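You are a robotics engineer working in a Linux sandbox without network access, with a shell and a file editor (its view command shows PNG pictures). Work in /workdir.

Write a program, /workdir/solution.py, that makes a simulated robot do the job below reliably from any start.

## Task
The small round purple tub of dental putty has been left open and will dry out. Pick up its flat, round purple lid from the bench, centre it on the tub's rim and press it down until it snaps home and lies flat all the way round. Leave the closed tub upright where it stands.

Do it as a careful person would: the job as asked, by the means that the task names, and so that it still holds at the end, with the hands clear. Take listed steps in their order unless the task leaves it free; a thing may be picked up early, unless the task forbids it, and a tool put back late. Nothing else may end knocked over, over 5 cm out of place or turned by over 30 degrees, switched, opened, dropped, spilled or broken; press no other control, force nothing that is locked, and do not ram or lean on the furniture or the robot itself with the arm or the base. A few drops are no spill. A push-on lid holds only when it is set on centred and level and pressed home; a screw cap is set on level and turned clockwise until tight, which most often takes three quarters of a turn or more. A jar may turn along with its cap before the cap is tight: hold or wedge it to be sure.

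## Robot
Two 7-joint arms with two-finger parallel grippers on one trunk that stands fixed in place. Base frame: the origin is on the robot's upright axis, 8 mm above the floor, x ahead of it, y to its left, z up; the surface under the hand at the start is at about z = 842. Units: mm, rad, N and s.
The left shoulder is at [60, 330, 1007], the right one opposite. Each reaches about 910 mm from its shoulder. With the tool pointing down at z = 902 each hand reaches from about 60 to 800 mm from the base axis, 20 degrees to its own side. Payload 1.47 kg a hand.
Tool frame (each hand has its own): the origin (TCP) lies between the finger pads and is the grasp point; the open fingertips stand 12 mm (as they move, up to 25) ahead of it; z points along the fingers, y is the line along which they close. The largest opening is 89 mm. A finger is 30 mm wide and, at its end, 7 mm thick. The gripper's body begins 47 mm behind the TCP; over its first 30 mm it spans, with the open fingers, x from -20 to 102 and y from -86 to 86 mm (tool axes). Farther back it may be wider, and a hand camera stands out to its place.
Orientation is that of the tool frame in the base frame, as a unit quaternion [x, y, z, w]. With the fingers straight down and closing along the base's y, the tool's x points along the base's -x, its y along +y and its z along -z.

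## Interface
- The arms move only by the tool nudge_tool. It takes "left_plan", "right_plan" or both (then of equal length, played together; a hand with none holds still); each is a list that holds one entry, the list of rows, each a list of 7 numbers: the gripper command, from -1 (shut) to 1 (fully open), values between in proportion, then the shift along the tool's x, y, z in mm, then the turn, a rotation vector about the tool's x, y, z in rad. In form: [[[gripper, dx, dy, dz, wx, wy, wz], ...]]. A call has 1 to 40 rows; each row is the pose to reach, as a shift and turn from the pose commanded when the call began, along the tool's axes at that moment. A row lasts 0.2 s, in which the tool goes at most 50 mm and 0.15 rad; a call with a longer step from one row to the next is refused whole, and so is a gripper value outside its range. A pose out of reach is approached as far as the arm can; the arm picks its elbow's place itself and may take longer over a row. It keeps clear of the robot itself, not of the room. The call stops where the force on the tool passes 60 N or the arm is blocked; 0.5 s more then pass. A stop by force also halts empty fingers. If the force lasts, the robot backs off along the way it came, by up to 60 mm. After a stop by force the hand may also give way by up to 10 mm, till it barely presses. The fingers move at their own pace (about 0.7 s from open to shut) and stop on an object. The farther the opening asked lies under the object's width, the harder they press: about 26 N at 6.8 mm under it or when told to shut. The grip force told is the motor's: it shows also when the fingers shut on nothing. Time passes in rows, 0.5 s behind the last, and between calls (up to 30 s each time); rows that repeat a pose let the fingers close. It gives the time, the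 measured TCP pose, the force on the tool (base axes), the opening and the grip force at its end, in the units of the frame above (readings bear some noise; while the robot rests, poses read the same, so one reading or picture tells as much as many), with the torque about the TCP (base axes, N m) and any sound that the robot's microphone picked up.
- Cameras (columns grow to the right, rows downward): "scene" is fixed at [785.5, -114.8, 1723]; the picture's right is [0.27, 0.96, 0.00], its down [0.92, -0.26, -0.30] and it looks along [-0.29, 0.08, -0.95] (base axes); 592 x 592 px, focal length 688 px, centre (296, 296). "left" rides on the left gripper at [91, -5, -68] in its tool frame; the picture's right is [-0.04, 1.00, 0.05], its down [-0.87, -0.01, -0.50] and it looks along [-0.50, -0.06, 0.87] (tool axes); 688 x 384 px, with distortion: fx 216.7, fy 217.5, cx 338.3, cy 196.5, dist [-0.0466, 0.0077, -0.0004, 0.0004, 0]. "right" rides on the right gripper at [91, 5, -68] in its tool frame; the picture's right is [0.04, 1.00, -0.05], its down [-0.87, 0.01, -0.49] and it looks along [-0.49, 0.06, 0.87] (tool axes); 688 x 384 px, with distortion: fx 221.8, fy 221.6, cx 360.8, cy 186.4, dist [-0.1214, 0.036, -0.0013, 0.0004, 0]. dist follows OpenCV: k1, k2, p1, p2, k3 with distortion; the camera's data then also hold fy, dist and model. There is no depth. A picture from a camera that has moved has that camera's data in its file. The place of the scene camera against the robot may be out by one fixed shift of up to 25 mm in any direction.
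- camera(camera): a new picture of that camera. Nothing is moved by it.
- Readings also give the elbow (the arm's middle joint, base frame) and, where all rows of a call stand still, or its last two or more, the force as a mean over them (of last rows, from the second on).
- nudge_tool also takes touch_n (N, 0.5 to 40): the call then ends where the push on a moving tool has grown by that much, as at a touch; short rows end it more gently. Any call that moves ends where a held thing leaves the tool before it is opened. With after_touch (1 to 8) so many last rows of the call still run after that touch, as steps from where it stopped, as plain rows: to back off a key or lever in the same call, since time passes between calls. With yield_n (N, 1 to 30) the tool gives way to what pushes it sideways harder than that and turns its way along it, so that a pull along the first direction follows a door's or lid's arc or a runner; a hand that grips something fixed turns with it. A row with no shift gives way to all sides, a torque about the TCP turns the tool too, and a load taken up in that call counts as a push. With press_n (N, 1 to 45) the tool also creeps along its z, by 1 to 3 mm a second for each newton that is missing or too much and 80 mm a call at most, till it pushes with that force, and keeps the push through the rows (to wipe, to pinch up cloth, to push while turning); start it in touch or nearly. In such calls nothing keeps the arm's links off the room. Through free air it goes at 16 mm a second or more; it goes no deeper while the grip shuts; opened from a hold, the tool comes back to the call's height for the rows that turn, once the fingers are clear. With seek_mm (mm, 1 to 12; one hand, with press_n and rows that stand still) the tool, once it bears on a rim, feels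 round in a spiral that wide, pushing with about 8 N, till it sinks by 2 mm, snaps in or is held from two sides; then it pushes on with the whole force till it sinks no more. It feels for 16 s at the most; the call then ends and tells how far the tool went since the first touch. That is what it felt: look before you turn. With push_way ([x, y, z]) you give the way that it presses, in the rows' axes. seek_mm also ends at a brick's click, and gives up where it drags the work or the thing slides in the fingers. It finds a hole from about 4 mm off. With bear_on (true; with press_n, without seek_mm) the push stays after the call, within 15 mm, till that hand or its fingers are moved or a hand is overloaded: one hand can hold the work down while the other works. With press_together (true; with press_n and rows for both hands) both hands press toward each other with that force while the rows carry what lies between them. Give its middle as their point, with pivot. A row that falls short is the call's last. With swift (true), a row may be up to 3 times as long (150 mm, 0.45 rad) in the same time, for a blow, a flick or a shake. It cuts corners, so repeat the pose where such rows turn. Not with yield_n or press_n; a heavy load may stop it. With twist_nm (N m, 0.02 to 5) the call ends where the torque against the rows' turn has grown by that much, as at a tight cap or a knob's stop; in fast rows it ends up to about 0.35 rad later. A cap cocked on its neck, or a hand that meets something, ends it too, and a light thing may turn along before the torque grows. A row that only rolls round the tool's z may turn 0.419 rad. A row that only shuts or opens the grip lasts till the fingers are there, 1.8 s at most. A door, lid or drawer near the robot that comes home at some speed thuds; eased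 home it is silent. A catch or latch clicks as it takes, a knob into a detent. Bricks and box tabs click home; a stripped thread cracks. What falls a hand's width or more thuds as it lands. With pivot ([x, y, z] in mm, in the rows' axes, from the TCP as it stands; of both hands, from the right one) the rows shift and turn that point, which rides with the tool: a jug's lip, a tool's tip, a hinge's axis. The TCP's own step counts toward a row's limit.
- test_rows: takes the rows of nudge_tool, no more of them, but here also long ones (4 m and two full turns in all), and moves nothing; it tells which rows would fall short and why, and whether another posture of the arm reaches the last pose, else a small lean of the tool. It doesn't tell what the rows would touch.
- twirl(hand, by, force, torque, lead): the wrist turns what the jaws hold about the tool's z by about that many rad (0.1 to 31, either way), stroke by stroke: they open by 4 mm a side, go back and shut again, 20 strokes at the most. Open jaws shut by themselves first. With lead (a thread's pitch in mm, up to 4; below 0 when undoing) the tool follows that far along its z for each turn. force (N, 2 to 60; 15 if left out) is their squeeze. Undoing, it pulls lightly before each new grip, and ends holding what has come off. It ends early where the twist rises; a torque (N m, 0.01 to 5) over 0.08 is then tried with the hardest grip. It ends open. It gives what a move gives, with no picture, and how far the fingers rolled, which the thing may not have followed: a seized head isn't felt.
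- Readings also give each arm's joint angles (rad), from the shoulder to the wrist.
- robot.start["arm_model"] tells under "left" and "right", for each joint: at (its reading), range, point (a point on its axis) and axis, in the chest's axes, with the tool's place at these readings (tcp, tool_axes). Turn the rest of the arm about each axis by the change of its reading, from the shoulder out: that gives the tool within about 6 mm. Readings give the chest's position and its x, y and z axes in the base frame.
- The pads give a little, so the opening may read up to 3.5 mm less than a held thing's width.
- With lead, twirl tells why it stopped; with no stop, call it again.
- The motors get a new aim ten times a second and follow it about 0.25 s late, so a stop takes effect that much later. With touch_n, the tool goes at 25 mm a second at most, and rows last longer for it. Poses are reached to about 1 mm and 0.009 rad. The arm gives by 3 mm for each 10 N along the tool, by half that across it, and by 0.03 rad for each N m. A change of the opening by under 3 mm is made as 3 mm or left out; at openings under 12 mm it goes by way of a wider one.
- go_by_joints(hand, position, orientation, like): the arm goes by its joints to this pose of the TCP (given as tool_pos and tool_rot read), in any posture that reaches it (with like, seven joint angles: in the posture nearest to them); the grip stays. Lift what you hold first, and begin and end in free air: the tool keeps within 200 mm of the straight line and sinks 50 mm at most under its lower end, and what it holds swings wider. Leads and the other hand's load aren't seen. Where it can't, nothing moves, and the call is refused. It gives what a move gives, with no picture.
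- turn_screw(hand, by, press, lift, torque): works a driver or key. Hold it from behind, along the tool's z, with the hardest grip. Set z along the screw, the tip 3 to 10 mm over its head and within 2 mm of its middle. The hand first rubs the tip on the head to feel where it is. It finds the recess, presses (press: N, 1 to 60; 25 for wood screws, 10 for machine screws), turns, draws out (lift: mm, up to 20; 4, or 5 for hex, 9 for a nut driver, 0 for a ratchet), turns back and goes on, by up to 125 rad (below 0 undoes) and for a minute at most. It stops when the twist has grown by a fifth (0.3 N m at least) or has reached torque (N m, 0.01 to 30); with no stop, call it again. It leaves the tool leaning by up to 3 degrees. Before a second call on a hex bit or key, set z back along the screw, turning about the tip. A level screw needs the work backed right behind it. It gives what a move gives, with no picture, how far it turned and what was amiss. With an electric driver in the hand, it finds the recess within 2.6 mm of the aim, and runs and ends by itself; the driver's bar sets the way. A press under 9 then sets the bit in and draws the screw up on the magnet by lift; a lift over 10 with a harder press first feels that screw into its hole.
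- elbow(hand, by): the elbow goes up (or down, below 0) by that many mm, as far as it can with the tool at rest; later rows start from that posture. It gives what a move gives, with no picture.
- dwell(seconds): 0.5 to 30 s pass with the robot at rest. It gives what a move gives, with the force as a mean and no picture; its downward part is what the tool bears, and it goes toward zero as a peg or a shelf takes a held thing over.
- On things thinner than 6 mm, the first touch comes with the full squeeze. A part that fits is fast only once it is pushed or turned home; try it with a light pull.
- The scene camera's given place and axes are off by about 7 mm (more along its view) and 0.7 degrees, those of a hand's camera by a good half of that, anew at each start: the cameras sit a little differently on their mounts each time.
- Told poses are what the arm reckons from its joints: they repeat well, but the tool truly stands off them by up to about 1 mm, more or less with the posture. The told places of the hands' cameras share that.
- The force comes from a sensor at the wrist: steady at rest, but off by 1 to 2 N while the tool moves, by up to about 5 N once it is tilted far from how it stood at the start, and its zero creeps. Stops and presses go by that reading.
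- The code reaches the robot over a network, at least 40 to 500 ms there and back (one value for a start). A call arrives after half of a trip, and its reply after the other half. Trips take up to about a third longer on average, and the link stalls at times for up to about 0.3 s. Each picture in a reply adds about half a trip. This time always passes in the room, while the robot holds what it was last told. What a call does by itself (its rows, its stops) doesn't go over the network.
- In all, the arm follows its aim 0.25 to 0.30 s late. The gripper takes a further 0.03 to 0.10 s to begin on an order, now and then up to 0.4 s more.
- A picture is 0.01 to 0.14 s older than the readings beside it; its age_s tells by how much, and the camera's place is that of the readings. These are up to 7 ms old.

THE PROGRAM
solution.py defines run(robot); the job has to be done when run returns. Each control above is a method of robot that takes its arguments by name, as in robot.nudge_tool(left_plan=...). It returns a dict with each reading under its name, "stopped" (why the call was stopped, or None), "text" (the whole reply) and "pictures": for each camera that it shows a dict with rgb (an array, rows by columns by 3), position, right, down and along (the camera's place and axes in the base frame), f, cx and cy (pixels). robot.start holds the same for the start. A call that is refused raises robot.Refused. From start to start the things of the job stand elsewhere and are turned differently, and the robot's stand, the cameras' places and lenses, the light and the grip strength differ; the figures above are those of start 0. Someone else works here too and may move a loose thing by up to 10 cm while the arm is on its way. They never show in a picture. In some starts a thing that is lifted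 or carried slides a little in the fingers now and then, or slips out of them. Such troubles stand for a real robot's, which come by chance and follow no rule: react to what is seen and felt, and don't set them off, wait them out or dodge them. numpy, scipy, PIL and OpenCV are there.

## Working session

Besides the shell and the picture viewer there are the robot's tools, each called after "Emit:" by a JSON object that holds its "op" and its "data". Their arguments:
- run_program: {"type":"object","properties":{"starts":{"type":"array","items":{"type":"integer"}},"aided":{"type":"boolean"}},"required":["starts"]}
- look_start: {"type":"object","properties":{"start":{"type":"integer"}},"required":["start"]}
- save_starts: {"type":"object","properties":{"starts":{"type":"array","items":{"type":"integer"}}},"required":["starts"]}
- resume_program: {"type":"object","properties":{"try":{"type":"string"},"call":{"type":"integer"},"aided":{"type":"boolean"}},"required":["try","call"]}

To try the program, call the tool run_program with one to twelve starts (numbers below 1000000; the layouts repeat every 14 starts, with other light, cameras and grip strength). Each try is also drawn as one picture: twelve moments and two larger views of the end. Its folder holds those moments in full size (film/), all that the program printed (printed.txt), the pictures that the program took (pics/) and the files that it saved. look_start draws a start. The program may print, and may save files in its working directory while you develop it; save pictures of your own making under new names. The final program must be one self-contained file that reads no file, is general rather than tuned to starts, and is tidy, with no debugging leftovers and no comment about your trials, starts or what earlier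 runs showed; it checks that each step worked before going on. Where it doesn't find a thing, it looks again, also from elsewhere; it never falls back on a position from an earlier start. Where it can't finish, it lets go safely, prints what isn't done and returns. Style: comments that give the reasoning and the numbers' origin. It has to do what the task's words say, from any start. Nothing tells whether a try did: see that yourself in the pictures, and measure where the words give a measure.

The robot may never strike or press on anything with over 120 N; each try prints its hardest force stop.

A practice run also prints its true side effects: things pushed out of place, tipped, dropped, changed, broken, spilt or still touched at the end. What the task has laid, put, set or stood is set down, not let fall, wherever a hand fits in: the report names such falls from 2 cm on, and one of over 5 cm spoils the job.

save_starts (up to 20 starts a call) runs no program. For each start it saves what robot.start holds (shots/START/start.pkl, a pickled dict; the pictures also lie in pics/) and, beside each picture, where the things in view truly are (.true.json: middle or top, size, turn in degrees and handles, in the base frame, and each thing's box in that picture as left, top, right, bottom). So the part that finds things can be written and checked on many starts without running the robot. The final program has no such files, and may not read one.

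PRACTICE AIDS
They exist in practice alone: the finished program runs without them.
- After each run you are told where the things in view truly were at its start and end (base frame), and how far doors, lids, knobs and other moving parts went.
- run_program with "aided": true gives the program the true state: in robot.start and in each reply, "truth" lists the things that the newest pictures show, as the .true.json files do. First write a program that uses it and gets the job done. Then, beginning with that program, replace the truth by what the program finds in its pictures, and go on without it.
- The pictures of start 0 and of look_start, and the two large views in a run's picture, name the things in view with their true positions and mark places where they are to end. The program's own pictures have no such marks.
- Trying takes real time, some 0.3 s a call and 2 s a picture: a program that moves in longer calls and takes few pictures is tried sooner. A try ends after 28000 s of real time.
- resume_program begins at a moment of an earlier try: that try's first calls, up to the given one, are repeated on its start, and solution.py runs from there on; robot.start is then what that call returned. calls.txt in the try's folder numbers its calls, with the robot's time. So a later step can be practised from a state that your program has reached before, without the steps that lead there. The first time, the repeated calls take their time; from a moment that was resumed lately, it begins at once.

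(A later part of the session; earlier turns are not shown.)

View /workdir/dev/m0.png

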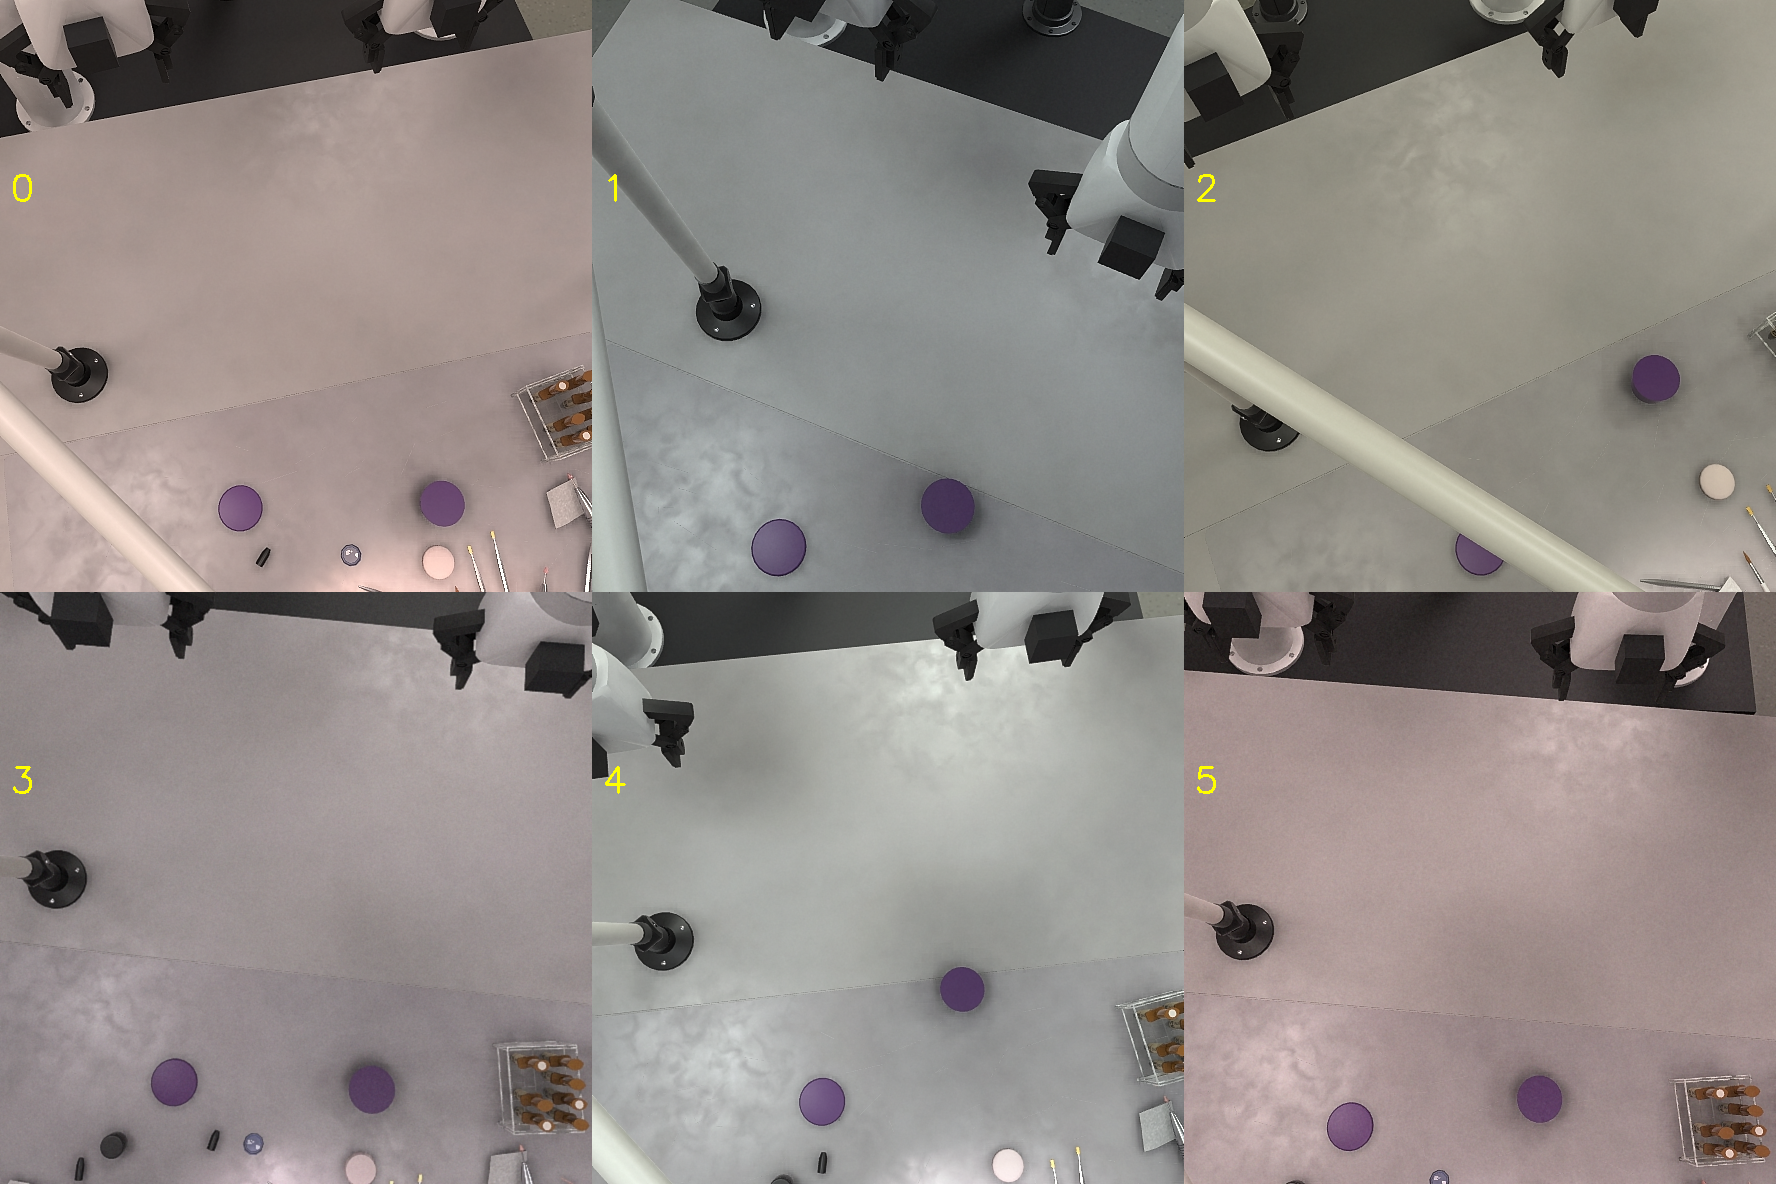

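View /workdir/dev/m1.png

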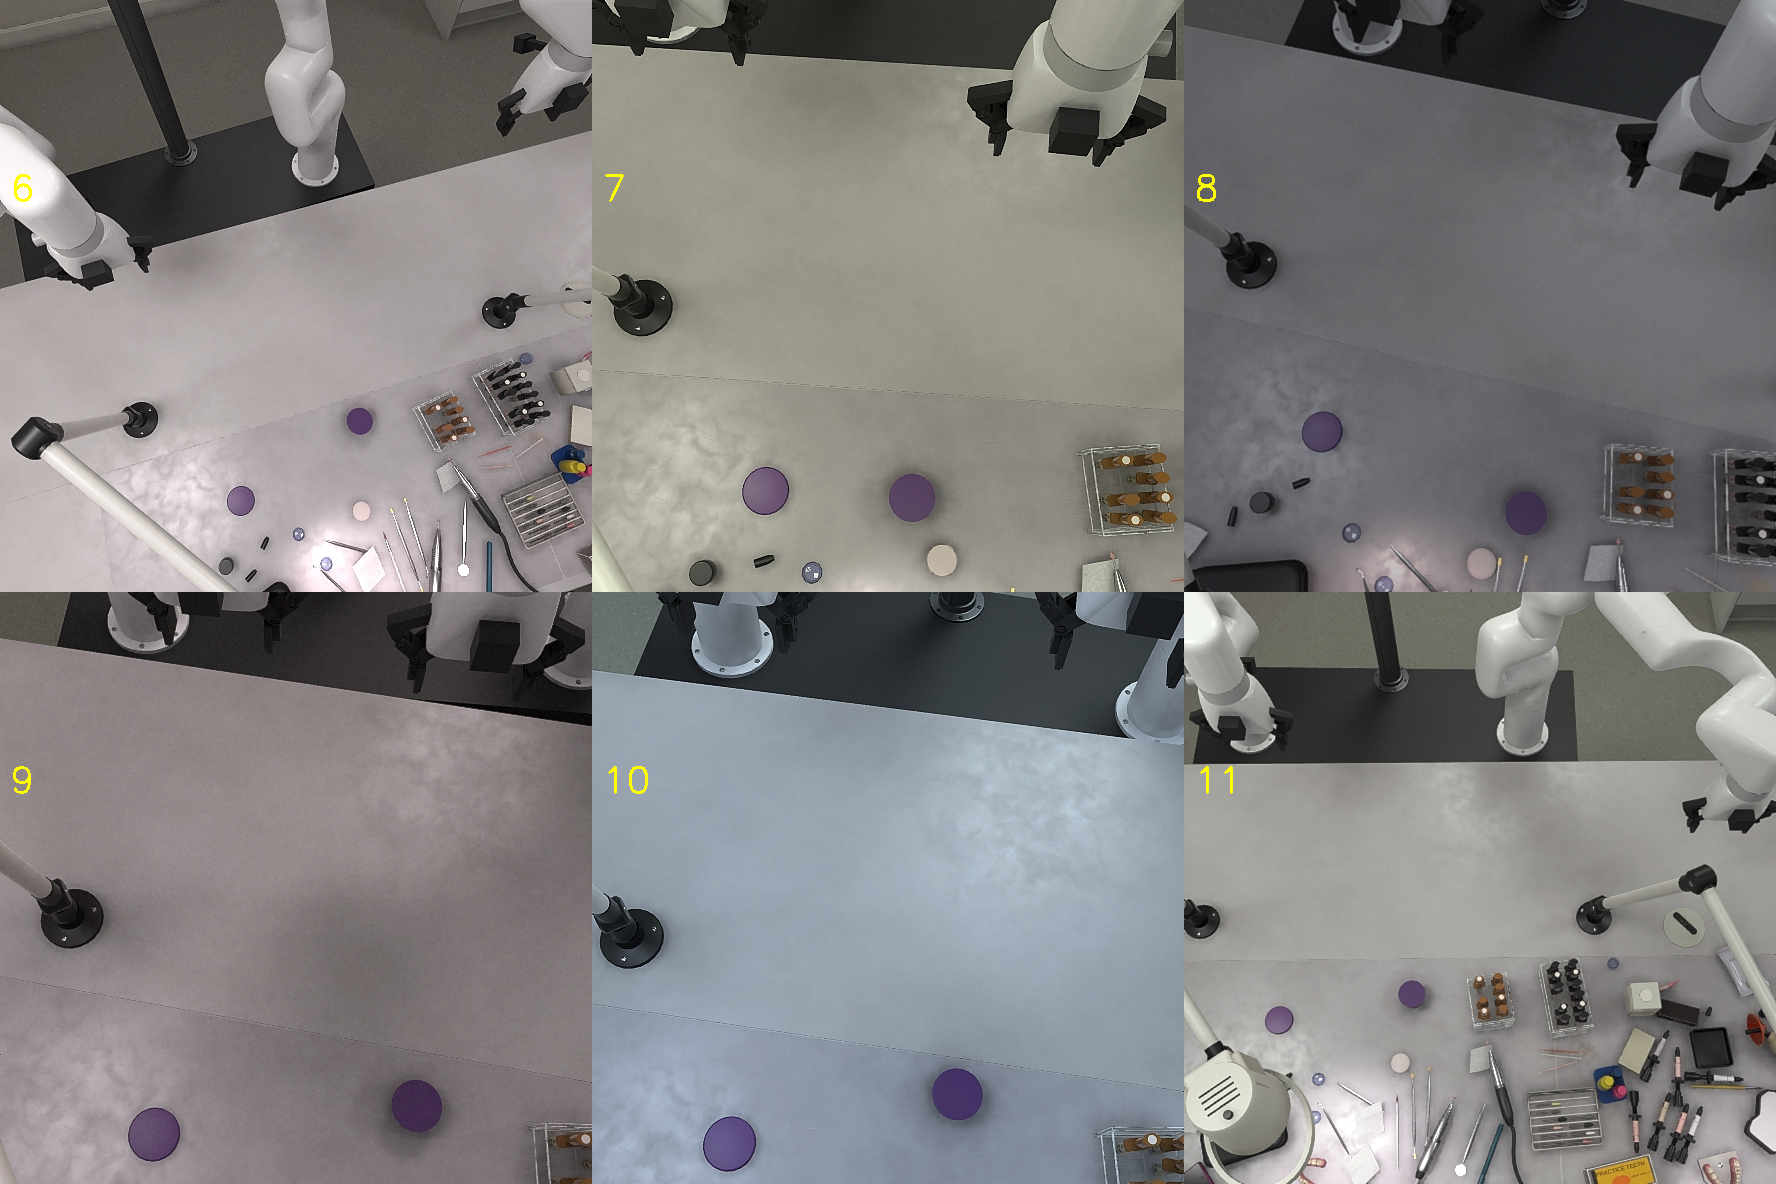

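View /workdir/dev/m2.png

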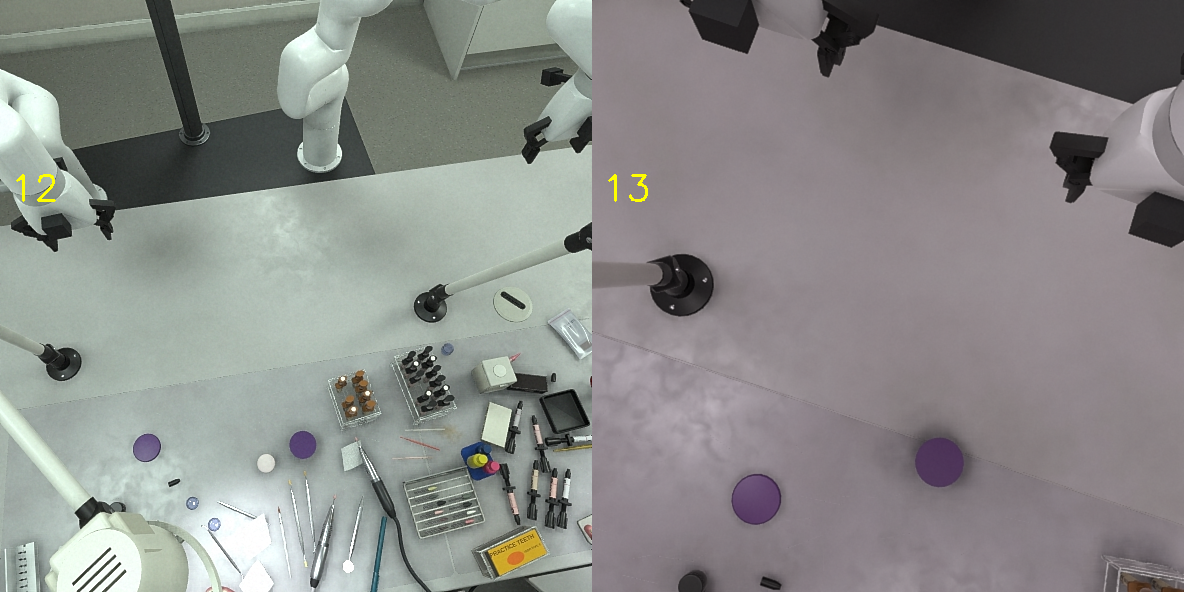

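```bash
cd /workdir; python3 - <<'E'
import json,pickle,numpy as np,cv2
from PIL import Image
np.set_printoptions(precision=0,suppress=True)
crops=[]
for s in range(14):
    d=pickle.load(open(f'/workdir/shots/{s}/start.pkl','rb'))
    t=json.load(open(f'/workdir/shots/{s}/pics/000_scene.true.json'))['things']
    tub=[o for o in t if o['name']=='putty tub'][0]
    p=d['pictures']['scene']; im=p['rgb'].astype(float)
    g=im/np.median(im.reshape(-1,3),0)
    m=((g[...,2]/(g[...,1]+1e-3)>1.35)&(g[...,0]/(g[...,1]+1e-3)>1.1)&(g[...,2]>.3)).astype(np.uint8)
    n,l,st,c=cv2.connectedComponentsWithStats(m)
    out=[]
    for i in np.argsort(-st[1:,4])[:2]+1:
        r=p['along']+p['right']*(c[i,0]-p['cx'])/p['f']+p['down']*(c[i,1]-p['cy'])/p['f']
        out.append((p['position']+r*(tub['foot_top_z'][0]+6-p['position'][2])/r[2],c[i]))
    out.sort(key=lambda o:o[0][1])
    for o in out: crops.append(cv2.resize(cv2.getRectSubPix(p['rgb'],(70,70),tuple(o[1])),None,fx=3,fy=3,interpolation=cv2.INTER_CUBIC))
    lid=out[0][0]; T=np.array(tub['centre'])
    D=lambda P:[int(np.hypot(P[0]-60,P[1]-y)) for y in (330,-330)]
    print(s,'lid',lid,D(lid),'tub',T,D(T))
    for o in t:
        if 'lamp' in o['name']: print('      ',o['name'],o['centre'],o.get('pivot'),o.get('now'))
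Image.fromarray(np.vstack([np.hstack(crops[0:14:2]),np.hstack(crops[1:14:2]),np.hstack(crops[14::2]),np.hstack(crops[15::2])])).save('dev/crops.png')
E
```

```text
0 lid [ 758. -176.  848.] [861, 714] tub [818.  36. 858.] [813, 841]
       end lamp lower arm [572.0, -333.0, 1119.0] [539.0, -352.0, 917.0] 0.0
       end lamp swivel [539.0, -352.0, 887.0] [539.0, -352.0, 842.0] 0.0
       end lamp upper arm [731.0, -238.0, 1343.0] [612.0, -309.0, 1372.0] 0.0
       teaching lamp lower arm [654.0, 457.0, 1103.0] [600.0, 439.0, 917.0] 0.0
1 lid [746.  17. 864.] [753, 768] tub [645. 144. 874.] [613, 752]
       end lamp lower arm [580.0, -135.0, 1136.0] [551.0, -158.0, 933.0] 0.0
       end lamp swivel [551.0, -158.0, 904.0] [551.0, -158.0, 858.0] 0.0
       end lamp upper arm [726.0, -20.0, 1359.0] [617.0, -106.0, 1389.0] 0.0
2 lid [ 780. -155.  858.] [868, 740] tub [719. 108. 868.] [695, 791]
       end lamp lower arm [564.0, -260.0, 1129.0] [531.0, -278.0, 927.0] 0.0
       end lamp swivel [531.0, -278.0, 897.0] [531.0, -278.0, 852.0] 0.0
       teaching lamp swivel [623.0, 510.0, 897.0] [623.0, 510.0, 852.0] -0.0
3 lid [ 759. -113.  848.] [827, 731] tub [744.  98. 858.] [722, 806]
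       end lamp lower arm [566.0, -275.0, 1120.0] [535.0, -296.0, 917.0] 0.0
       end lamp swivel [535.0, -296.0, 888.0] [535.0, -296.0, 842.0] 0.0
       teaching lamp lower arm [602.0, 519.0, 1104.0] [548.0, 497.0, 917.0] 0.0
       teaching lamp swivel [548.0, 497.0, 888.0] [548.0, 497.0, 842.0] -0.0
4 lid [ 772. -120.  858.] [841, 742] tub [658.  74. 868.] [650, 721]
       end lamp lower arm [577.0, -253.0, 1130.0] [545.0, -273.0, 927.0] 0.0
       end lamp swivel [545.0, -273.0, 898.0] [545.0, -273.0, 852.0] 0.0
       end lamp upper arm [733.0, -153.0, 1353.0] [616.0, -228.0, 1383.0] 0.0
5 lid [ 802. -154.  854.] [886, 762] tub [758.  98. 864.] [735, 818]
       end lamp lower arm [596.0, -250.0, 1125.0] [564.0, -270.0, 923.0] 0.0
       end lamp swivel [564.0, -270.0, 893.0] [564.0, -270.0, 848.0] 0.0
6 lid [779. -91. 860.] [833, 757] tub [722. 177. 870.] [679, 833]
       end lamp lower arm [603.0, -220.0, 1131.0] [571.0, -240.0, 929.0] 0.0
       end lamp swivel [571.0, -240.0, 899.0] [571.0, -240.0, 854.0] 0.0
       teaching lamp lower arm [662.0, 573.0, 1115.0] [608.0, 553.0, 929.0] 0.0
       teaching lamp swivel [608.0, 553.0, 899.0] [608.0, 553.0, 854.0] -0.0
7 lid [751. -56. 850.] [791, 743] tub [753. 122. 860.] [723, 827]
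       end lamp lower arm [594.0, -208.0, 1121.0] [564.0, -231.0, 919.0] 0.0
       end lamp swivel [564.0, -231.0, 889.0] [564.0, -231.0, 844.0] 0.0
8 lid [ 764. -142.  858.] [847, 728] tub [794. 158. 868.] [753, 881]
       end lamp lower arm [609.0, -283.0, 1129.0] [580.0, -306.0, 927.0] 0.0
       teaching lamp lower arm [583.0, 512.0, 1114.0] [532.0, 486.0, 927.0] 0.0
       teaching lamp swivel [532.0, 486.0, 897.0] [532.0, 486.0, 852.0] -0.0
9 lid [ 818. -182.  864.] [914, 772] tub [762.  96. 874.] [739, 821]
       end lamp lower arm [622.0, -288.0, 1135.0] [589.0, -307.0, 933.0] 0.0
       end lamp swivel [589.0, -307.0, 903.0] [589.0, -307.0, 858.0] 0.0
10 lid [ 785. -123.  848.] [854, 753] tub [691. 109. 858.] [668, 768]
       end lamp lower arm [614.0, -260.0, 1120.0] [585.0, -283.0, 917.0] 0.0
       end lamp swivel [585.0, -283.0, 888.0] [585.0, -283.0, 842.0] 0.0
       teaching lamp lower arm [600.0, 534.0, 1104.0] [548.0, 509.0, 917.0] 0.0
11 lid [ 760. -169.  855.] [859, 718] tub [738. 100. 865.] [715, 802]
       teaching lamp lower arm [624.0, 484.0, 1110.0] [572.0, 460.0, 924.0] 0.0
       teaching lamp swivel [572.0, 460.0, 894.0] [572.0, 460.0, 849.0] -0.0
       end lamp lower arm [618.0, -311.0, 1126.0] [588.0, -333.0, 924.0] 0.0
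       end lamp swivel [588.0, -333.0, 894.0] [588.0, -333.0, 849.0] 0.0
12 lid [ 761. -210.  862.] [885, 711] tub [832.  80. 872.] [811, 874]
       end lamp lower arm [579.0, -346.0, 1133.0] [546.0, -365.0, 931.0] 0.0
       end lamp swivel [546.0, -365.0, 902.0] [546.0, -365.0, 856.0] 0.0
       teaching lamp lower arm [670.0, 444.0, 1118.0] [615.0, 426.0, 931.0] 0.0
       teaching lamp swivel [615.0, 426.0, 902.0] [615.0, 426.0, 856.0] -0.0
       end lamp upper arm [739.0, -253.0, 1357.0] [620.0, -322.0, 1386.0] 0.0
13 lid [ 738. -115.  864.] [811, 711] tub [629.  75. 874.] [623, 698]
       end lamp lower arm [568.0, -239.0, 1135.0] [537.0, -261.0, 933.0] 0.0
       end lamp swivel [537.0, -261.0, 903.0] [537.0, -261.0, 858.0] 0.0
```

View /workdir/dev/crops.png

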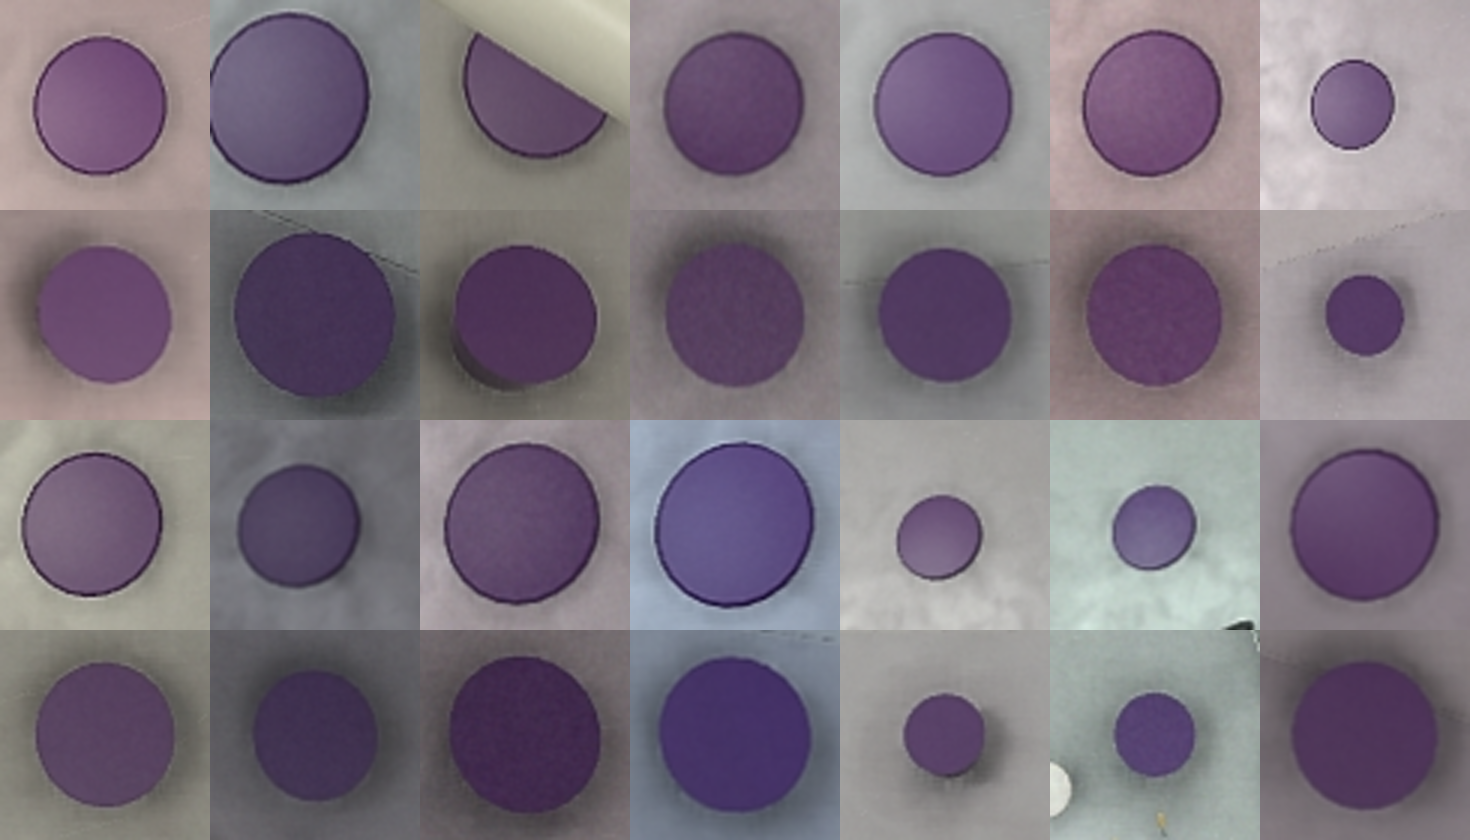

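```bash
cd /workdir; cat > dev/kin.py <<'E'
import numpy as np
from scipy.spatial.transform import Rotation as Rot
from scipy.optimize import least_squares
def tool_rot(heading, tilt):
    h=np.array([np.cos(heading),np.sin(heading),0.]); up=np.array([0,0,1.])
    z=np.sin(tilt)*h-np.cos(tilt)*up; x=np.cos(tilt)*h+np.sin(tilt)*up
    return np.column_stack([x,np.cross(z,x),z])
class Arm:
    def __init__(s,start,hand):
        m=start['arm_model'][hand]; C=np.array(start['chest axes']).T; c=np.array(start['chest position'])
        s.at=np.array(m['at']); s.rng=np.array(m['range'])
        s.pt=np.array(m['point'])@C.T+c; s.ax=np.array(m['axis'])@C.T; s.ax/=np.linalg.norm(s.ax,axis=1)[:,None]
        s.tcp=C@np.array(m['tcp'])+c; s.R=C@np.array(m['tool_axes']).T
        s.K=[np.array([[0,-a[2],a[1]],[a[2],0,-a[0]],[-a[1],a[0],0]]) for a in s.ax]
    def fk(s,q):
        R=np.eye(3);t=np.zeros(3);P=[];A=[]
        for i in range(7):
            P.append(R@s.pt[i]+t);A.append(R@s.ax[i]);d=q[i]-s.at[i]
            r=np.eye(3)+np.sin(d)*s.K[i]+(1-np.cos(d))*s.K[i]@s.K[i]
            t=t+R@(s.pt[i]-r@s.pt[i]);R=R@r
        return R@s.tcp+t,R@s.R,np.array(P),np.array(A)
    def ik(s,p,R,q0,n=100):
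        q=np.array(q0,float)
        for _ in range(n):
            pp,RR,P,A=s.fk(q)
            e=np.r_[p-pp,300*Rot.from_matrix(R@RR.T).as_rotvec()]
            if np.linalg.norm(e)<.1:break
            J=np.vstack([np.cross(A,pp-P).T,300*A.T])
            dq=J.T@np.linalg.solve(J@J.T+100*np.eye(6),e)
            q=np.clip(q+dq*min(1,.2/np.abs(dq).max()),s.rng[:,0],s.rng[:,1])
        return q,np.linalg.norm(e)
E
python3 - <<'E'
import sys;sys.path.insert(0,'dev')
from kin import *
import pickle,json
np.set_printoptions(precision=2,suppress=True,linewidth=200)
d=pickle.load(open('shots/0/start.pkl','rb'))
for h in ['left','right']:
    a=Arm(d,h); p,R,P,A=a.fk(np.zeros(7)); print(h,p,'\n',R,'\n',np.c_[P,A])
lids=[(758,-176),(746,17),(780,-155),(759,-113),(761,-107),(802,-154),(779,-91),(751,-56),(764,-142),(818,-182),(785,-123),(760,-169),(759,-217),(738,-115)]
for s in [0,1,2,5,9,12]:
    d=pickle.load(open(f'shots/{s}/start.pkl','rb'))
    t={o['name']:o for o in json.load(open(f'shots/{s}/pics/000_scene.true.json'))['things']}
    L=t['end lamp lower arm']; p0=np.array(L['pivot']); u=np.array(L['centre'])-p0; u/=np.linalg.norm(u)
    lamp=p0+np.linspace(-75,463,60)[:,None]*u
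    a=Arm(d,'right'); z=t['putty tub']['foot_top_z'][0]
    print('start',s,d['left_joint angles'],d['right_joint angles'])
    for tilt in [20,30,40,50]:
        row=[]
        for hd in [20,0,-20,-40,-60]:
            R=tool_rot(np.radians(hd),np.radians(tilt))
            p=np.r_[lids[s],z]-R@np.array([-12,0,20])
            q,e=a.ik(p,R,[.4,.5,0,2,0,1,0])
            pp,RR,P,A=a.fk(q)
            ch=[P[0],P[3],P[4],P[6]-97*R[:,2],pp]
            pts=np.vstack([np.linspace(ch[i],ch[i+1],20) for i in range(4)])
            c=np.linalg.norm(pts[:,None]-lamp[None],axis=2).min()
            row.append(f'{hd:4d}: e{e:5.1f} W{np.linalg.norm(P[4]-P[0]):4.0f} c{c:4.0f} q5{q[4]:5.2f} q6{q[5]:5.2f}')
        print('  ',tilt,' | '.join(row))
E
```

```text
left [ -41.07  330.03 1889.37] 
 [[-1. -0.  0.]
 [ 0. -1.  0.]
 [ 0.  0.  1.]] 
 [[  59.97  329.99 1007.      0.      0.     -1.  ]
 [  59.97  329.99 1007.      0.      1.      0.  ]
 [  59.99  329.99 1300.01   -0.      0.     -1.  ]
 [ 112.44  329.99 1300.01    0.      1.     -0.  ]
 [  34.99  330.02 1642.57   -0.     -0.     -1.  ]
 [  34.99  330.02 1642.57    0.      1.     -0.  ]
 [ -41.03  330.01 1739.57   -0.     -0.     -1.  ]]
right [ -40.97 -330.08 1889.38] 
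 [[-1. -0.  0.]
 [ 0. -1. -0.]
 [ 0. -0.  1.]] 
 [[  59.83 -330.01 1007.      0.      0.      1.  ]
 [  59.83 -330.01 1007.      0.      1.      0.  ]
 [  59.83 -330.03 1300.03    0.     -0.      1.  ]
 [ 112.35 -330.04 1300.05    0.      1.      0.  ]
 [  34.86 -330.08 1642.56   -0.     -0.      1.  ]
 [  34.86 -330.08 1642.56    0.      1.      0.  ]
 [ -41.08 -330.01 1739.58    0.     -0.      1.  ]]
start 0 [0.901, -0.333, -0.244, 1.923, -0.08, 1.543, -2.47] [1.178, -0.59, -0.459, 1.979, -0.25, 1.698, -2.388]
   20   20: e  0.1 W 568 c 110 q5 0.09 q6 0.66 |    0: e  0.1 W 569 c 130 q5 0.02 q6 0.67 |  -20: e  0.0 W 580 c 150 q5-0.03 q6 0.76 |  -40: e  0.0 W 599 c 168 q5-0.04 q6 0.93 |  -60: e  0.0 W 625 c 180 q5 0.00 q6 1.16
   30   20: e  0.0 W 529 c 111 q5 0.14 q6 0.34 |    0: e  0.0 W 530 c 135 q5-0.05 q6 0.35 |  -20: e  0.0 W 547 c 162 q5-0.17 q6 0.51 |  -40: e  0.0 W 577 c 190 q5-0.19 q6 0.76 |  -60: e  0.0 W 616 c 210 q5-0.13 q6 1.08
   40   20: e  0.0 W 497 c 113 q5 0.19 q6 0.03 |    0: e  0.1 W 498 c 135 q5-0.13 q6 0.05 |  -20: e  0.0 W 521 c 168 q5-0.33 q6 0.29 |  -40: e  0.0 W 559 c 210 q5-0.35 q6 0.63 |  -60: e  0.1 W 610 c 238 q5-0.26 q6 1.05
   50   20: e  0.0 W 473 c 100 q5 0.12 q6-0.27 |    0: e  0.0 W 475 c 132 q5-0.14 q6-0.24 |  -20: e  0.0 W 502 c 170 q5-0.46 q6 0.09 |  -40: e  0.0 W 547 c 229 q5-0.51 q6 0.56 |  -60: e  0.0 W 607 c 265 q5-0.38 q6 1.04
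start 1 [1.559, -0.56, -0.902, 2.03, -0.429, 1.491, -2.368] [0.787, -0.237, -0.126, 1.756, -0.03, 1.62, -2.478]
   20   20: e  0.0 W 623 c  68 q5-0.04 q6 0.87 |    0: e  0.1 W 631 c  89 q5-0.07 q6 0.96 |  -20: e  0.1 W 649 c 105 q5-0.06 q6 1.24 |  -40: e 20.8 W 649 c 116 q5 0.00 q6 1.37 |  -60: e 44.5 W 648 c 119 q5 0.01 q6 1.49
   30   20: e  0.0 W 583 c  71 q5-0.07 q6 0.50 |    0: e  0.0 W 596 c 100 q5-0.17 q6 0.63 |  -20: e  0.0 W 622 c 128 q5-0.19 q6 0.89 |  -40: e  9.2 W 648 c 143 q5 0.00 q6 1.36 |  -60: e 46.0 W 648 c 153 q5-0.01 q6 1.43
   40   20: e  0.0 W 550 c  72 q5-0.11 q6 0.18 |    0: e  0.0 W 566 c 105 q5-0.30 q6 0.36 |  -20: e  0.0 W 600 c 146 q5-0.34 q6 0.70 |  -40: e  0.1 W 648 c 171 q5-0.26 q6 1.24 |  -60: e 45.0 W 646 c 171 q5 0.01 q6 1.54
   50   20: e  0.0 W 525 c  70 q5-0.11 q6-0.13 |    0: e  0.0 W 544 c 105 q5-0.39 q6 0.12 |  -20: e  0.0 W 584 c 162 q5-0.49 q6 0.57 |  -40: e  0.1 W 640 c 198 q5-0.39 q6 1.13 |  -60: e 51.7 W 649 c 200 q5-0.01 q6 1.51
start 2 [0.695, -0.365, -0.293, 2.117, -0.106, 1.377, -2.705] [1.052, -0.473, -0.386, 2.023, -0.173, 1.562, -2.433]
   20   20: e  0.0 W 595 c  49 q5 0.07 q6 0.75 |    0: e  0.1 W 596 c  69 q5 0.02 q6 0.77 |  -20: e  0.0 W 608 c  90 q5-0.02 q6 0.87 |  -40: e  0.0 W 628 c 106 q5-0.02 q6 1.07 |  -60: e  4.5 W 648 c 106 q5 0.01 q6 1.46
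   30   20: e  0.0 W 555 c  49 q5 0.11 q6 0.41 |    0: e  0.0 W 557 c  75 q5-0.05 q6 0.44 |  -20: e  0.0 W 575 c 103 q5-0.15 q6 0.60 |  -40: e  0.0 W 605 c 130 q5-0.16 q6 0.87 |  -60: e  0.0 W 645 c 141 q5-0.09 q6 1.29
   40   20: e  0.0 W 522 c  51 q5 0.15 q6 0.10 |    0: e  0.0 W 525 c  76 q5-0.13 q6 0.14 |  -20: e  0.0 W 548 c 112 q5-0.30 q6 0.38 |  -40: e  0.0 W 587 c 151 q5-0.31 q6 0.73 |  -60: e  0.0 W 639 c 170 q5-0.22 q6 1.22
   50   20: e  0.0 W 498 c  54 q5 0.13 q6-0.21 |    0: e  0.0 W 501 c  74 q5-0.17 q6-0.15 |  -20: e  0.1 W 528 c 118 q5-0.43 q6 0.18 |  -40: e  0.0 W 574 c 171 q5-0.46 q6 0.65 |  -60: e  0.1 W 636 c 196 q5-0.33 q6 1.20
start 5 [1.103, -0.459, -0.419, 2.023, -0.182, 1.545, -2.412] [1.176, -0.553, -0.463, 1.983, -0.237, 1.662, -2.388]
   20   20: e  0.1 W 616 c  44 q5 0.07 q6 0.82 |    0: e  0.1 W 617 c  65 q5 0.03 q6 0.84 |  -20: e  0.0 W 628 c  84 q5 0.00 q6 0.96 |  -40: e  0.1 W 648 c  97 q5 0.01 q6 1.24 |  -60: e 20.0 W 646 c 101 q5 0.01 q6 1.46
   30   20: e  0.0 W 576 c  44 q5 0.10 q6 0.46 |    0: e  0.0 W 578 c  70 q5-0.03 q6 0.49 |  -20: e  0.0 W 595 c  99 q5-0.12 q6 0.65 |  -40: e  0.1 W 625 c 125 q5-0.12 q6 0.94 |  -60: e 14.3 W 648 c 137 q5-0.00 q6 1.31
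   40   20: e  0.0 W 543 c  47 q5 0.14 q6 0.14 |    0: e  0.0 W 546 c  72 q5-0.10 q6 0.18 |  -20: e  0.0 W 568 c 108 q5-0.25 q6 0.41 |  -40: e  0.0 W 607 c 147 q5-0.26 q6 0.78 |  -60: e  9.6 W 649 c 159 q5 0.00 q6 1.36
   50   20: e  0.0 W 520 c  47 q5 0.13 q6-0.16 |    0: e  0.0 W 523 c  70 q5-0.13 q6-0.11 |  -20: e  0.0 W 548 c 113 q5-0.36 q6 0.21 |  -40: e  0.0 W 594 c 167 q5-0.40 q6 0.68 |  -60: e  6.0 W 647 c 177 q5-0.01 q6 1.40
start 9 [0.864, -0.295, -0.201, 2.002, -0.059, 1.428, -2.461] [1.011, -0.426, -0.347, 2.021, -0.141, 1.524, -2.443]
   20   20: e  0.0 W 627 c  62 q5 0.08 q6 0.89 |    0: e  0.0 W 627 c  83 q5 0.04 q6 0.90 |  -20: e  0.0 W 638 c 103 q5 0.02 q6 1.02 |  -40: e  7.0 W 648 c 116 q5 0.00 q6 1.23 |  -60: e 27.0 W 647 c 127 q5 0.00 q6 1.30
   30   20: e  0.0 W 587 c  62 q5 0.13 q6 0.52 |    0: e  0.0 W 588 c  89 q5-0.00 q6 0.53 |  -20: e  0.0 W 603 c 117 q5-0.09 q6 0.68 |  -40: e  0.1 W 632 c 144 q5-0.10 q6 0.97 |  -60: e 19.7 W 649 c 154 q5 0.00 q6 1.37
   40   20: e  0.0 W 554 c  65 q5 0.18 q6 0.20 |    0: e  0.0 W 555 c  91 q5-0.06 q6 0.20 |  -20: e  0.1 W 575 c 125 q5-0.22 q6 0.42 |  -40: e  0.0 W 612 c 165 q5-0.24 q6 0.78 |  -60: e 12.2 W 648 c 187 q5-0.01 q6 1.26
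   50   20: e  0.0 W 530 c  54 q5 0.18 q6-0.11 |    0: e  0.1 W 530 c  89 q5-0.09 q6-0.09 |  -20: e  0.0 W 553 c 127 q5-0.34 q6 0.20 |  -40: e  0.1 W 597 c 183 q5-0.38 q6 0.66 |  -60: e  8.1 W 648 c 202 q5-0.01 q6 1.34
start 12 [-0.44, 0.185, -0.264, 1.321, 0.047, 1.642, 2.445] [1.555, -0.75, -0.834, 2.037, -0.531, 1.649, -2.314]
   20   20: e  0.0 W 564 c  94 q5 0.12 q6 0.68 |    0: e  0.0 W 563 c 114 q5 0.04 q6 0.67 |  -20: e  0.0 W 573 c 133 q5-0.02 q6 0.75 |  -40: e  0.0 W 591 c 152 q5-0.04 q6 0.90 |  -60: e  0.0 W 616 c 166 q5-0.01 q6 1.12
   30   20: e  0.0 W 524 c  95 q5 0.19 q6 0.37 |    0: e  0.0 W 523 c 118 q5-0.01 q6 0.35 |  -20: e  0.0 W 538 c 143 q5-0.16 q6 0.48 |  -40: e  0.0 W 566 c 172 q5-0.20 q6 0.72 |  -60: e  0.0 W 604 c 195 q5-0.15 q6 1.03
   40   20: e  0.0 W 492 c  87 q5 0.29 q6 0.06 |    0: e  0.1 W 490 c 117 q5-0.08 q6 0.05 |  -20: e  0.0 W 510 c 145 q5-0.34 q6 0.25 |  -40: e  0.1 W 546 c 189 q5-0.38 q6 0.58 |  -60: e  0.0 W 596 c 223 q5-0.29 q6 0.98
   50   20: e  0.0 W 468 c  71 q5 0.22 q6-0.24 |    0: e  0.0 W 466 c 117 q5-0.11 q6-0.25 |  -20: e  0.0 W 490 c 146 q5-0.48 q6 0.04 |  -40: e  0.0 W 532 c 205 q5-0.56 q6 0.49 |  -60: e  0.0 W 591 c 249 q5-0.43 q6 0.96
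```

```bash
cd /workdir; cat > dev/lib.py <<'E'
import pickle
np.set_printoptions(precision=2,suppress=True,linewidth=200)
class Bot:
    def __init__(s,robot):
        s.r=robot; s.now=robot.start; s.grip={'left':1.,'right':1.}; s.n=0
    def pose(s,h): return np.array(s.now[h+'_tool_pos']),Rot.from_quat(s.now[h+'_tool_rot']).as_matrix()
    def rows(s,h,rows,**k):
        s.now=s.r.nudge_tool(**{h+'_plan':[[list(map(float,r)) for r in rows]]},**k); s.log(h); return s.now
    def log(s,h):
        n=s.now
        print(h,'t',n['clock'],n[h+'_tool_pos'],n[h+'_tool_rot'],'F',n[h+'_wrist_force'],n[h+'_torque'],'op',n[h+'_opening'],n[h+'_grasp_force'],'q',n[h+'_joint angles'],'el',n[h+'_elbow'],'stop',n['stopped'],list(n.get('pictures',{})))
        ex=[l for l in n['text'].split('\n') if not l.startswith(('left_','right_','chest','clock'))]
        if ex: print('    ',ex)
    def move(s,h,p,R,grip=None,step=40,ang=.12,hold=0,**k):
        if grip is not None: s.grip[h]=grip
        p0,R0=s.pose(h); d=R0.T@(np.array(p)-p0); w=Rot.from_matrix(R0.T@R).as_rotvec()
        n=int(max(1,np.ceil(np.linalg.norm(d)/step),np.ceil(np.linalg.norm(w)/ang)))
        return s.rows(h,[[s.grip[h],*(d*min(1,i/n)),*(w*min(1,i/n))] for i in range(1,n+1+hold)],**k)
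    def roll(s,h,a):
        n=int(np.ceil(abs(a)/.4)); return s.rows(h,[[s.grip[h],0,0,0,0,0,a*i/n] for i in range(1,n+1)])
    def cam(s,c,name):
        r=s.r.camera(camera=c); d=dict(s.now); d.update(r)
        pickle.dump(d,open(f'{name}.pkl','wb'))
        s.truth(r); return r
    def truth(s,r):
        t=r.get('truth')
        if t is None: return
        t=t['things'] if isinstance(t,dict) else t
        for o in t:
            if 'putty' in o['name']:
                print('   TRUE',o); setattr(s,'lid' if 'lid' in o['name'] else 'tub',np.array(o['centre']))
E
cat > dev/e1.py <<'E'
def run(robot):
    b=Bot(robot); b.truth(robot.start)
    b.roll('right',np.pi); print(b.now.keys())
    b.roll('left',-np.pi)
    # left looks at right fingers from the side
    b.move('right',[400,-80,1050],tool_rot(0,0))
    R=tool_rot(-np.pi/2,np.radians(100))
    b.move('left',[400,200,1000],R)
    b.move('left',[400,60,965],R)
    r=b.cam('left','side_open'); print(r.keys(), r['text'])
    b.move('right',[400,-80,1050],tool_rot(0,0),grip=0.2,hold=3)
    b.cam('left','side_54')
    b.move('right',[400,-80,1050],tool_rot(0,0),grip=-1,hold=3)
    b.cam('left','side_0')
    b.move('right',[400,-40,1050],tool_rot(-np.pi/2,0),grip=-1)
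    b.cam('left','front_0')
    b.move('right',[400,-40,1050],tool_rot(-np.pi/2,0),grip=0.2,hold=3)
    b.cam('left','front_54')
    b.move('right',[400,-40,1050],tool_rot(-np.pi/2,0),grip=0.6,hold=3)
    b.cam('left','front_70')
    b.move('left',[350,300,1100],tool_rot(0,0))
    R=tool_rot(np.radians(-35),np.radians(35))
    b.move('right',[480,-60,1000],R,grip=1)
    b.move('right',[680,-40,980],R); b.cam('right','a')
    b.move('right',[761-30,-107+20,940],R); b.cam('right','b'); b.cam('scene','s')
    b.move('right',[761,-107,900],R); b.cam('right','c'); b.cam('scene','s2')
E
cat dev/kin.py dev/lib.py dev/e1.py > solution.py
```

```text
(no output)
```

Emit:
{"op": "run_program", "data": {"starts": [4], "aided": true}}

```text
start 4: the program ran to its end; ended at 35 s after 26 calls; force stops 0; side effects: none; picture: runs/002_start4/film.png
truly, at the start (base frame, mm): putty tub middle [658.0, 74.0, 868.0], turned -44.0 degrees; end lamp lower arm middle [577.0, -253.0, 1130.0], turned to 0.0 degrees (shut -30.0, open 30.0); end lamp swivel middle [545.0, -273.0, 898.0], turned to 0.0 degrees (shut -70.0, open 70.0); syringe screw plunger middle [719.0, 278.0, 946.0], turned to 0.0 degrees (shut 0.0, open 360.0); syringe screw plunger middle [716.0, 312.0, 946.0], turned to 0.0 degrees (shut 0.0, open 360.0); dentine syringe middle [719.0, 278.0, 893.0], turned 103.0 degrees; syringe screw plunger middle [735.0, 313.0, 946.0], turned to 0.0 degrees (shut 0.0, open 360.0); dentine syringe middle [716.0, 312.0, 893.0], turned 99.0 degrees; end lamp upper arm middle [733.0, -153.0, 1353.0], turned to 0.0 degrees (shut -35.0, open 35.0); putty tub lid middle [761.0, -107.0, 855.0], turned 75.0 degrees; syringe screw plunger middle [758.0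, 282.0, 946.0], turned to 0.0 degrees (shut 0.0, open 360.0); syringe cap middle [719.0, 278.0, 864.0], turned 103.0 degrees
truly, at the end (base frame, mm): putty tub middle [658.0, 74.0, 868.0], turned -44.0 degrees; putty tub lid middle [761.0, -107.0, 855.0], turned 75.0 degrees; loose tip cap middle [827.0, -115.0, 857.0], turned -104.0 degrees; stain pot lid middle [846.0, -164.0, 872.0], turned 120.0 degrees; stain pot middle [846.0, -164.0, 860.0], turned 120.0 degrees; dappen dish middle [885.0, -56.0, 859.0], turned 143.0 degrees; loose tip cap middle [890.0, -199.0, 857.0], turned -130.0 degrees; dappen dish middle [934.0, -43.0, 859.0], turned 65.0 degrees; loupe case lid middle [962.0, -152.0, 892.0], turned to -0.0 degrees (shut 0.0, open 105.0); loupe case middle [962.0, -152.0, 867.0], turned 105.0 degrees; magnifying loupes middle [962.0, -152.0, 867.0], turned 105.0 degrees; hook explorer middle [905.0, 51.0, 855.0], turned -33.0 degrees; gauze swab middle [921.0, -265.0, 856.0], its own corners [[940.0, -305.0, 855.0], [950.0, -246.0, 856.0], [903.0, -224.0, 855.0], [894.0, -285.0, 855.0]], 100% lying open; felt polishing pad middle [862.0, 94.0, 858.0], turned 43.0 degrees; pocket probe middle [960.0, 4.0, 855.0], turned -59.0 degrees; gauze swab middle [948.0, 67.0, 857.0], its own corners [[984.0, 46.0, 855.0], [965.0, 93.0, 855.0], [915.0, 88.0, 859.0], [932.0, 41.0, 855.0]], 100% lying open
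truly, parts that move: end lamp lower arm turns from -30 (shut) to 30 (open) degrees: 0 at the start, 0 to 0 on the way, 0 at the end; end lamp swivel turns from -70 (shut) to 70 (open) degrees: 0 at the start, 0 to 0 on the way, 0 at the end; syringe screw plunger turns from 0 (shut) to 360 (open) degrees: 0 at the start, 0 to 0 on the way, 0 at the end; syringe screw plunger turns from 0 (shut) to 360 (open) degrees: 0 at the start, 0 to 0 on the way, 0 at the end; syringe screw plunger turns from 0 (shut) to 360 (open) degrees: 0 at the start, 0 to 0 on the way, 0 at the end; end lamp upper arm turns from -35 (shut) to 35 (open) degrees: 0 at the start, 0 to 0 on the way, 0 at the end; syringe screw plunger turns from 0 (shut) to 360 (open) degrees: 0 at the start, 0 to 0 on the way, 0 at the end; syringe screw plunger turns from 0 (shut) to 360 (open) degrees: -0 at the start, -0 to -0 on the way, -0 at the end
.0, -292.0, 1300.2] stop None []
     ["right joints allow a turn about the tool's z of: [1.222, -4.712]", 'stops so far: 1']
right t 31.8 [680.5, -40.8, 979.8] [0.909, -0.289, 0.287, 0.091] F [0.1, 0.1, 0.5] [0.02, 0.04, -0.01] op 88.9 0.1 q [0.693, 0.585, -0.134, 1.344, -0.572, 1.054, 1.452] el [222.2, -203.8, 1223.0] stop None []
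     ["right joints allow a turn about the tool's z of: [2.269, -4.712]", 'stops so far: 1']
   TRUE {'name': 'putty tub', 'centre': [658.0, 74.0, 868.0], 'size': [52.0, 52.0, 32.0], 'yaw': -44.0, 'tilt': 0, 'foot_top_z': [852.0, 884.0]}
   TRUE {'name': 'putty tub lid', 'centre': [761.0, -107.0, 855.0], 'size': [54.0, 54.0, 6.0], 'yaw': 75.0, 'tilt': 0, 'foot_top_z': [852.0, 858.0]}
right t 33.0 [731.4, -86.8, 940.1] [0.911, -0.287, 0.284, 0.088] F [-0.2, 0.1, 0.5] [0.01, 0.01, 0.0] op 88.9 0.1 q [0.583, 0.688, -0.147, 1.3, -0.552, 0.932, 1.375] el [253.0, -211.9, 1200.0] stop None []
     ["right joints allow a turn about the tool's z of: [2.269, -4.538]", 'stops so far: 1']
   TRUE {'name': 'putty tub', 'centre': [658.0, 74.0, 868.0], 'size': [52.0, 52.0, 32.0], 'yaw': -44.0, 'tilt': 0, 'foot_top_z': [852.0, 884.0]}
   TRUE {'name': 'putty tub lid', 'centre': [761.0, -107.0, 855.0], 'size': [54.0, 54.0, 6.0], 'yaw': 75.0, 'tilt': 0, 'foot_top_z': [852.0, 858.0]}
   TRUE {'name': 'putty tub', 'centre': [658.0, 74.0, 868.0], 'size': [52.0, 52.0, 32.0], 'yaw': -44.0, 'tilt': 0, 'foot_top_z': [852.0, 884.0]}
   TRUE {'name': 'putty tub lid', 'centre': [761.0, -107.0, 855.0], 'size': [54.0, 54.0, 6.0], 'yaw': 75.0, 'tilt': 0, 'foot_top_z': [852.0, 858.0]}
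right t 34.5 [761.0, -107.8, 899.0] [0.909, -0.285, 0.289, 0.091] F [0.0, -0.1, 0.0] [0.01, 0.01, -0.01] op 88.9 0.1 q [0.538, 0.799, -0.162, 1.241, -0.555, 0.86, 1.365] el [276.0, -211.0, 1174.1] stop None []
     ["right joints allow a turn about the tool's z of: [2.269, -4.538]", 'stops so far: 1']
   TRUE {'name': 'putty tub', 'centre': [658.0, 74.0, 868.0], 'size': [52.0, 52.0, 32.0], 'yaw': -44.0, 'tilt': 0, 'foot_top_z': [852.0, 884.0]}
   TRUE {'name': 'putty tub lid', 'centre': [761.0, -107.0, 855.0], 'size': [54.0, 54.0, 6.0], 'yaw': 75.0, 'tilt': 0, 'foot_top_z': [852.0, 858.0]}
   TRUE {'name': 'putty tub', 'centre': [658.0, 74.0, 868.0], 'size': [52.0, 52.0, 32.0], 'yaw': -44.0, 'tilt': 0, 'foot_top_z': [852.0, 884.0]}
   TRUE {'name': 'putty tub lid', 'centre': [761.0, -107.0, 855.0], 'size': [54.0, 54.0, 6.0], 'yaw': 75.0, 'tilt': 0, 'foot_top_z': [852.0, 858.0]}
```

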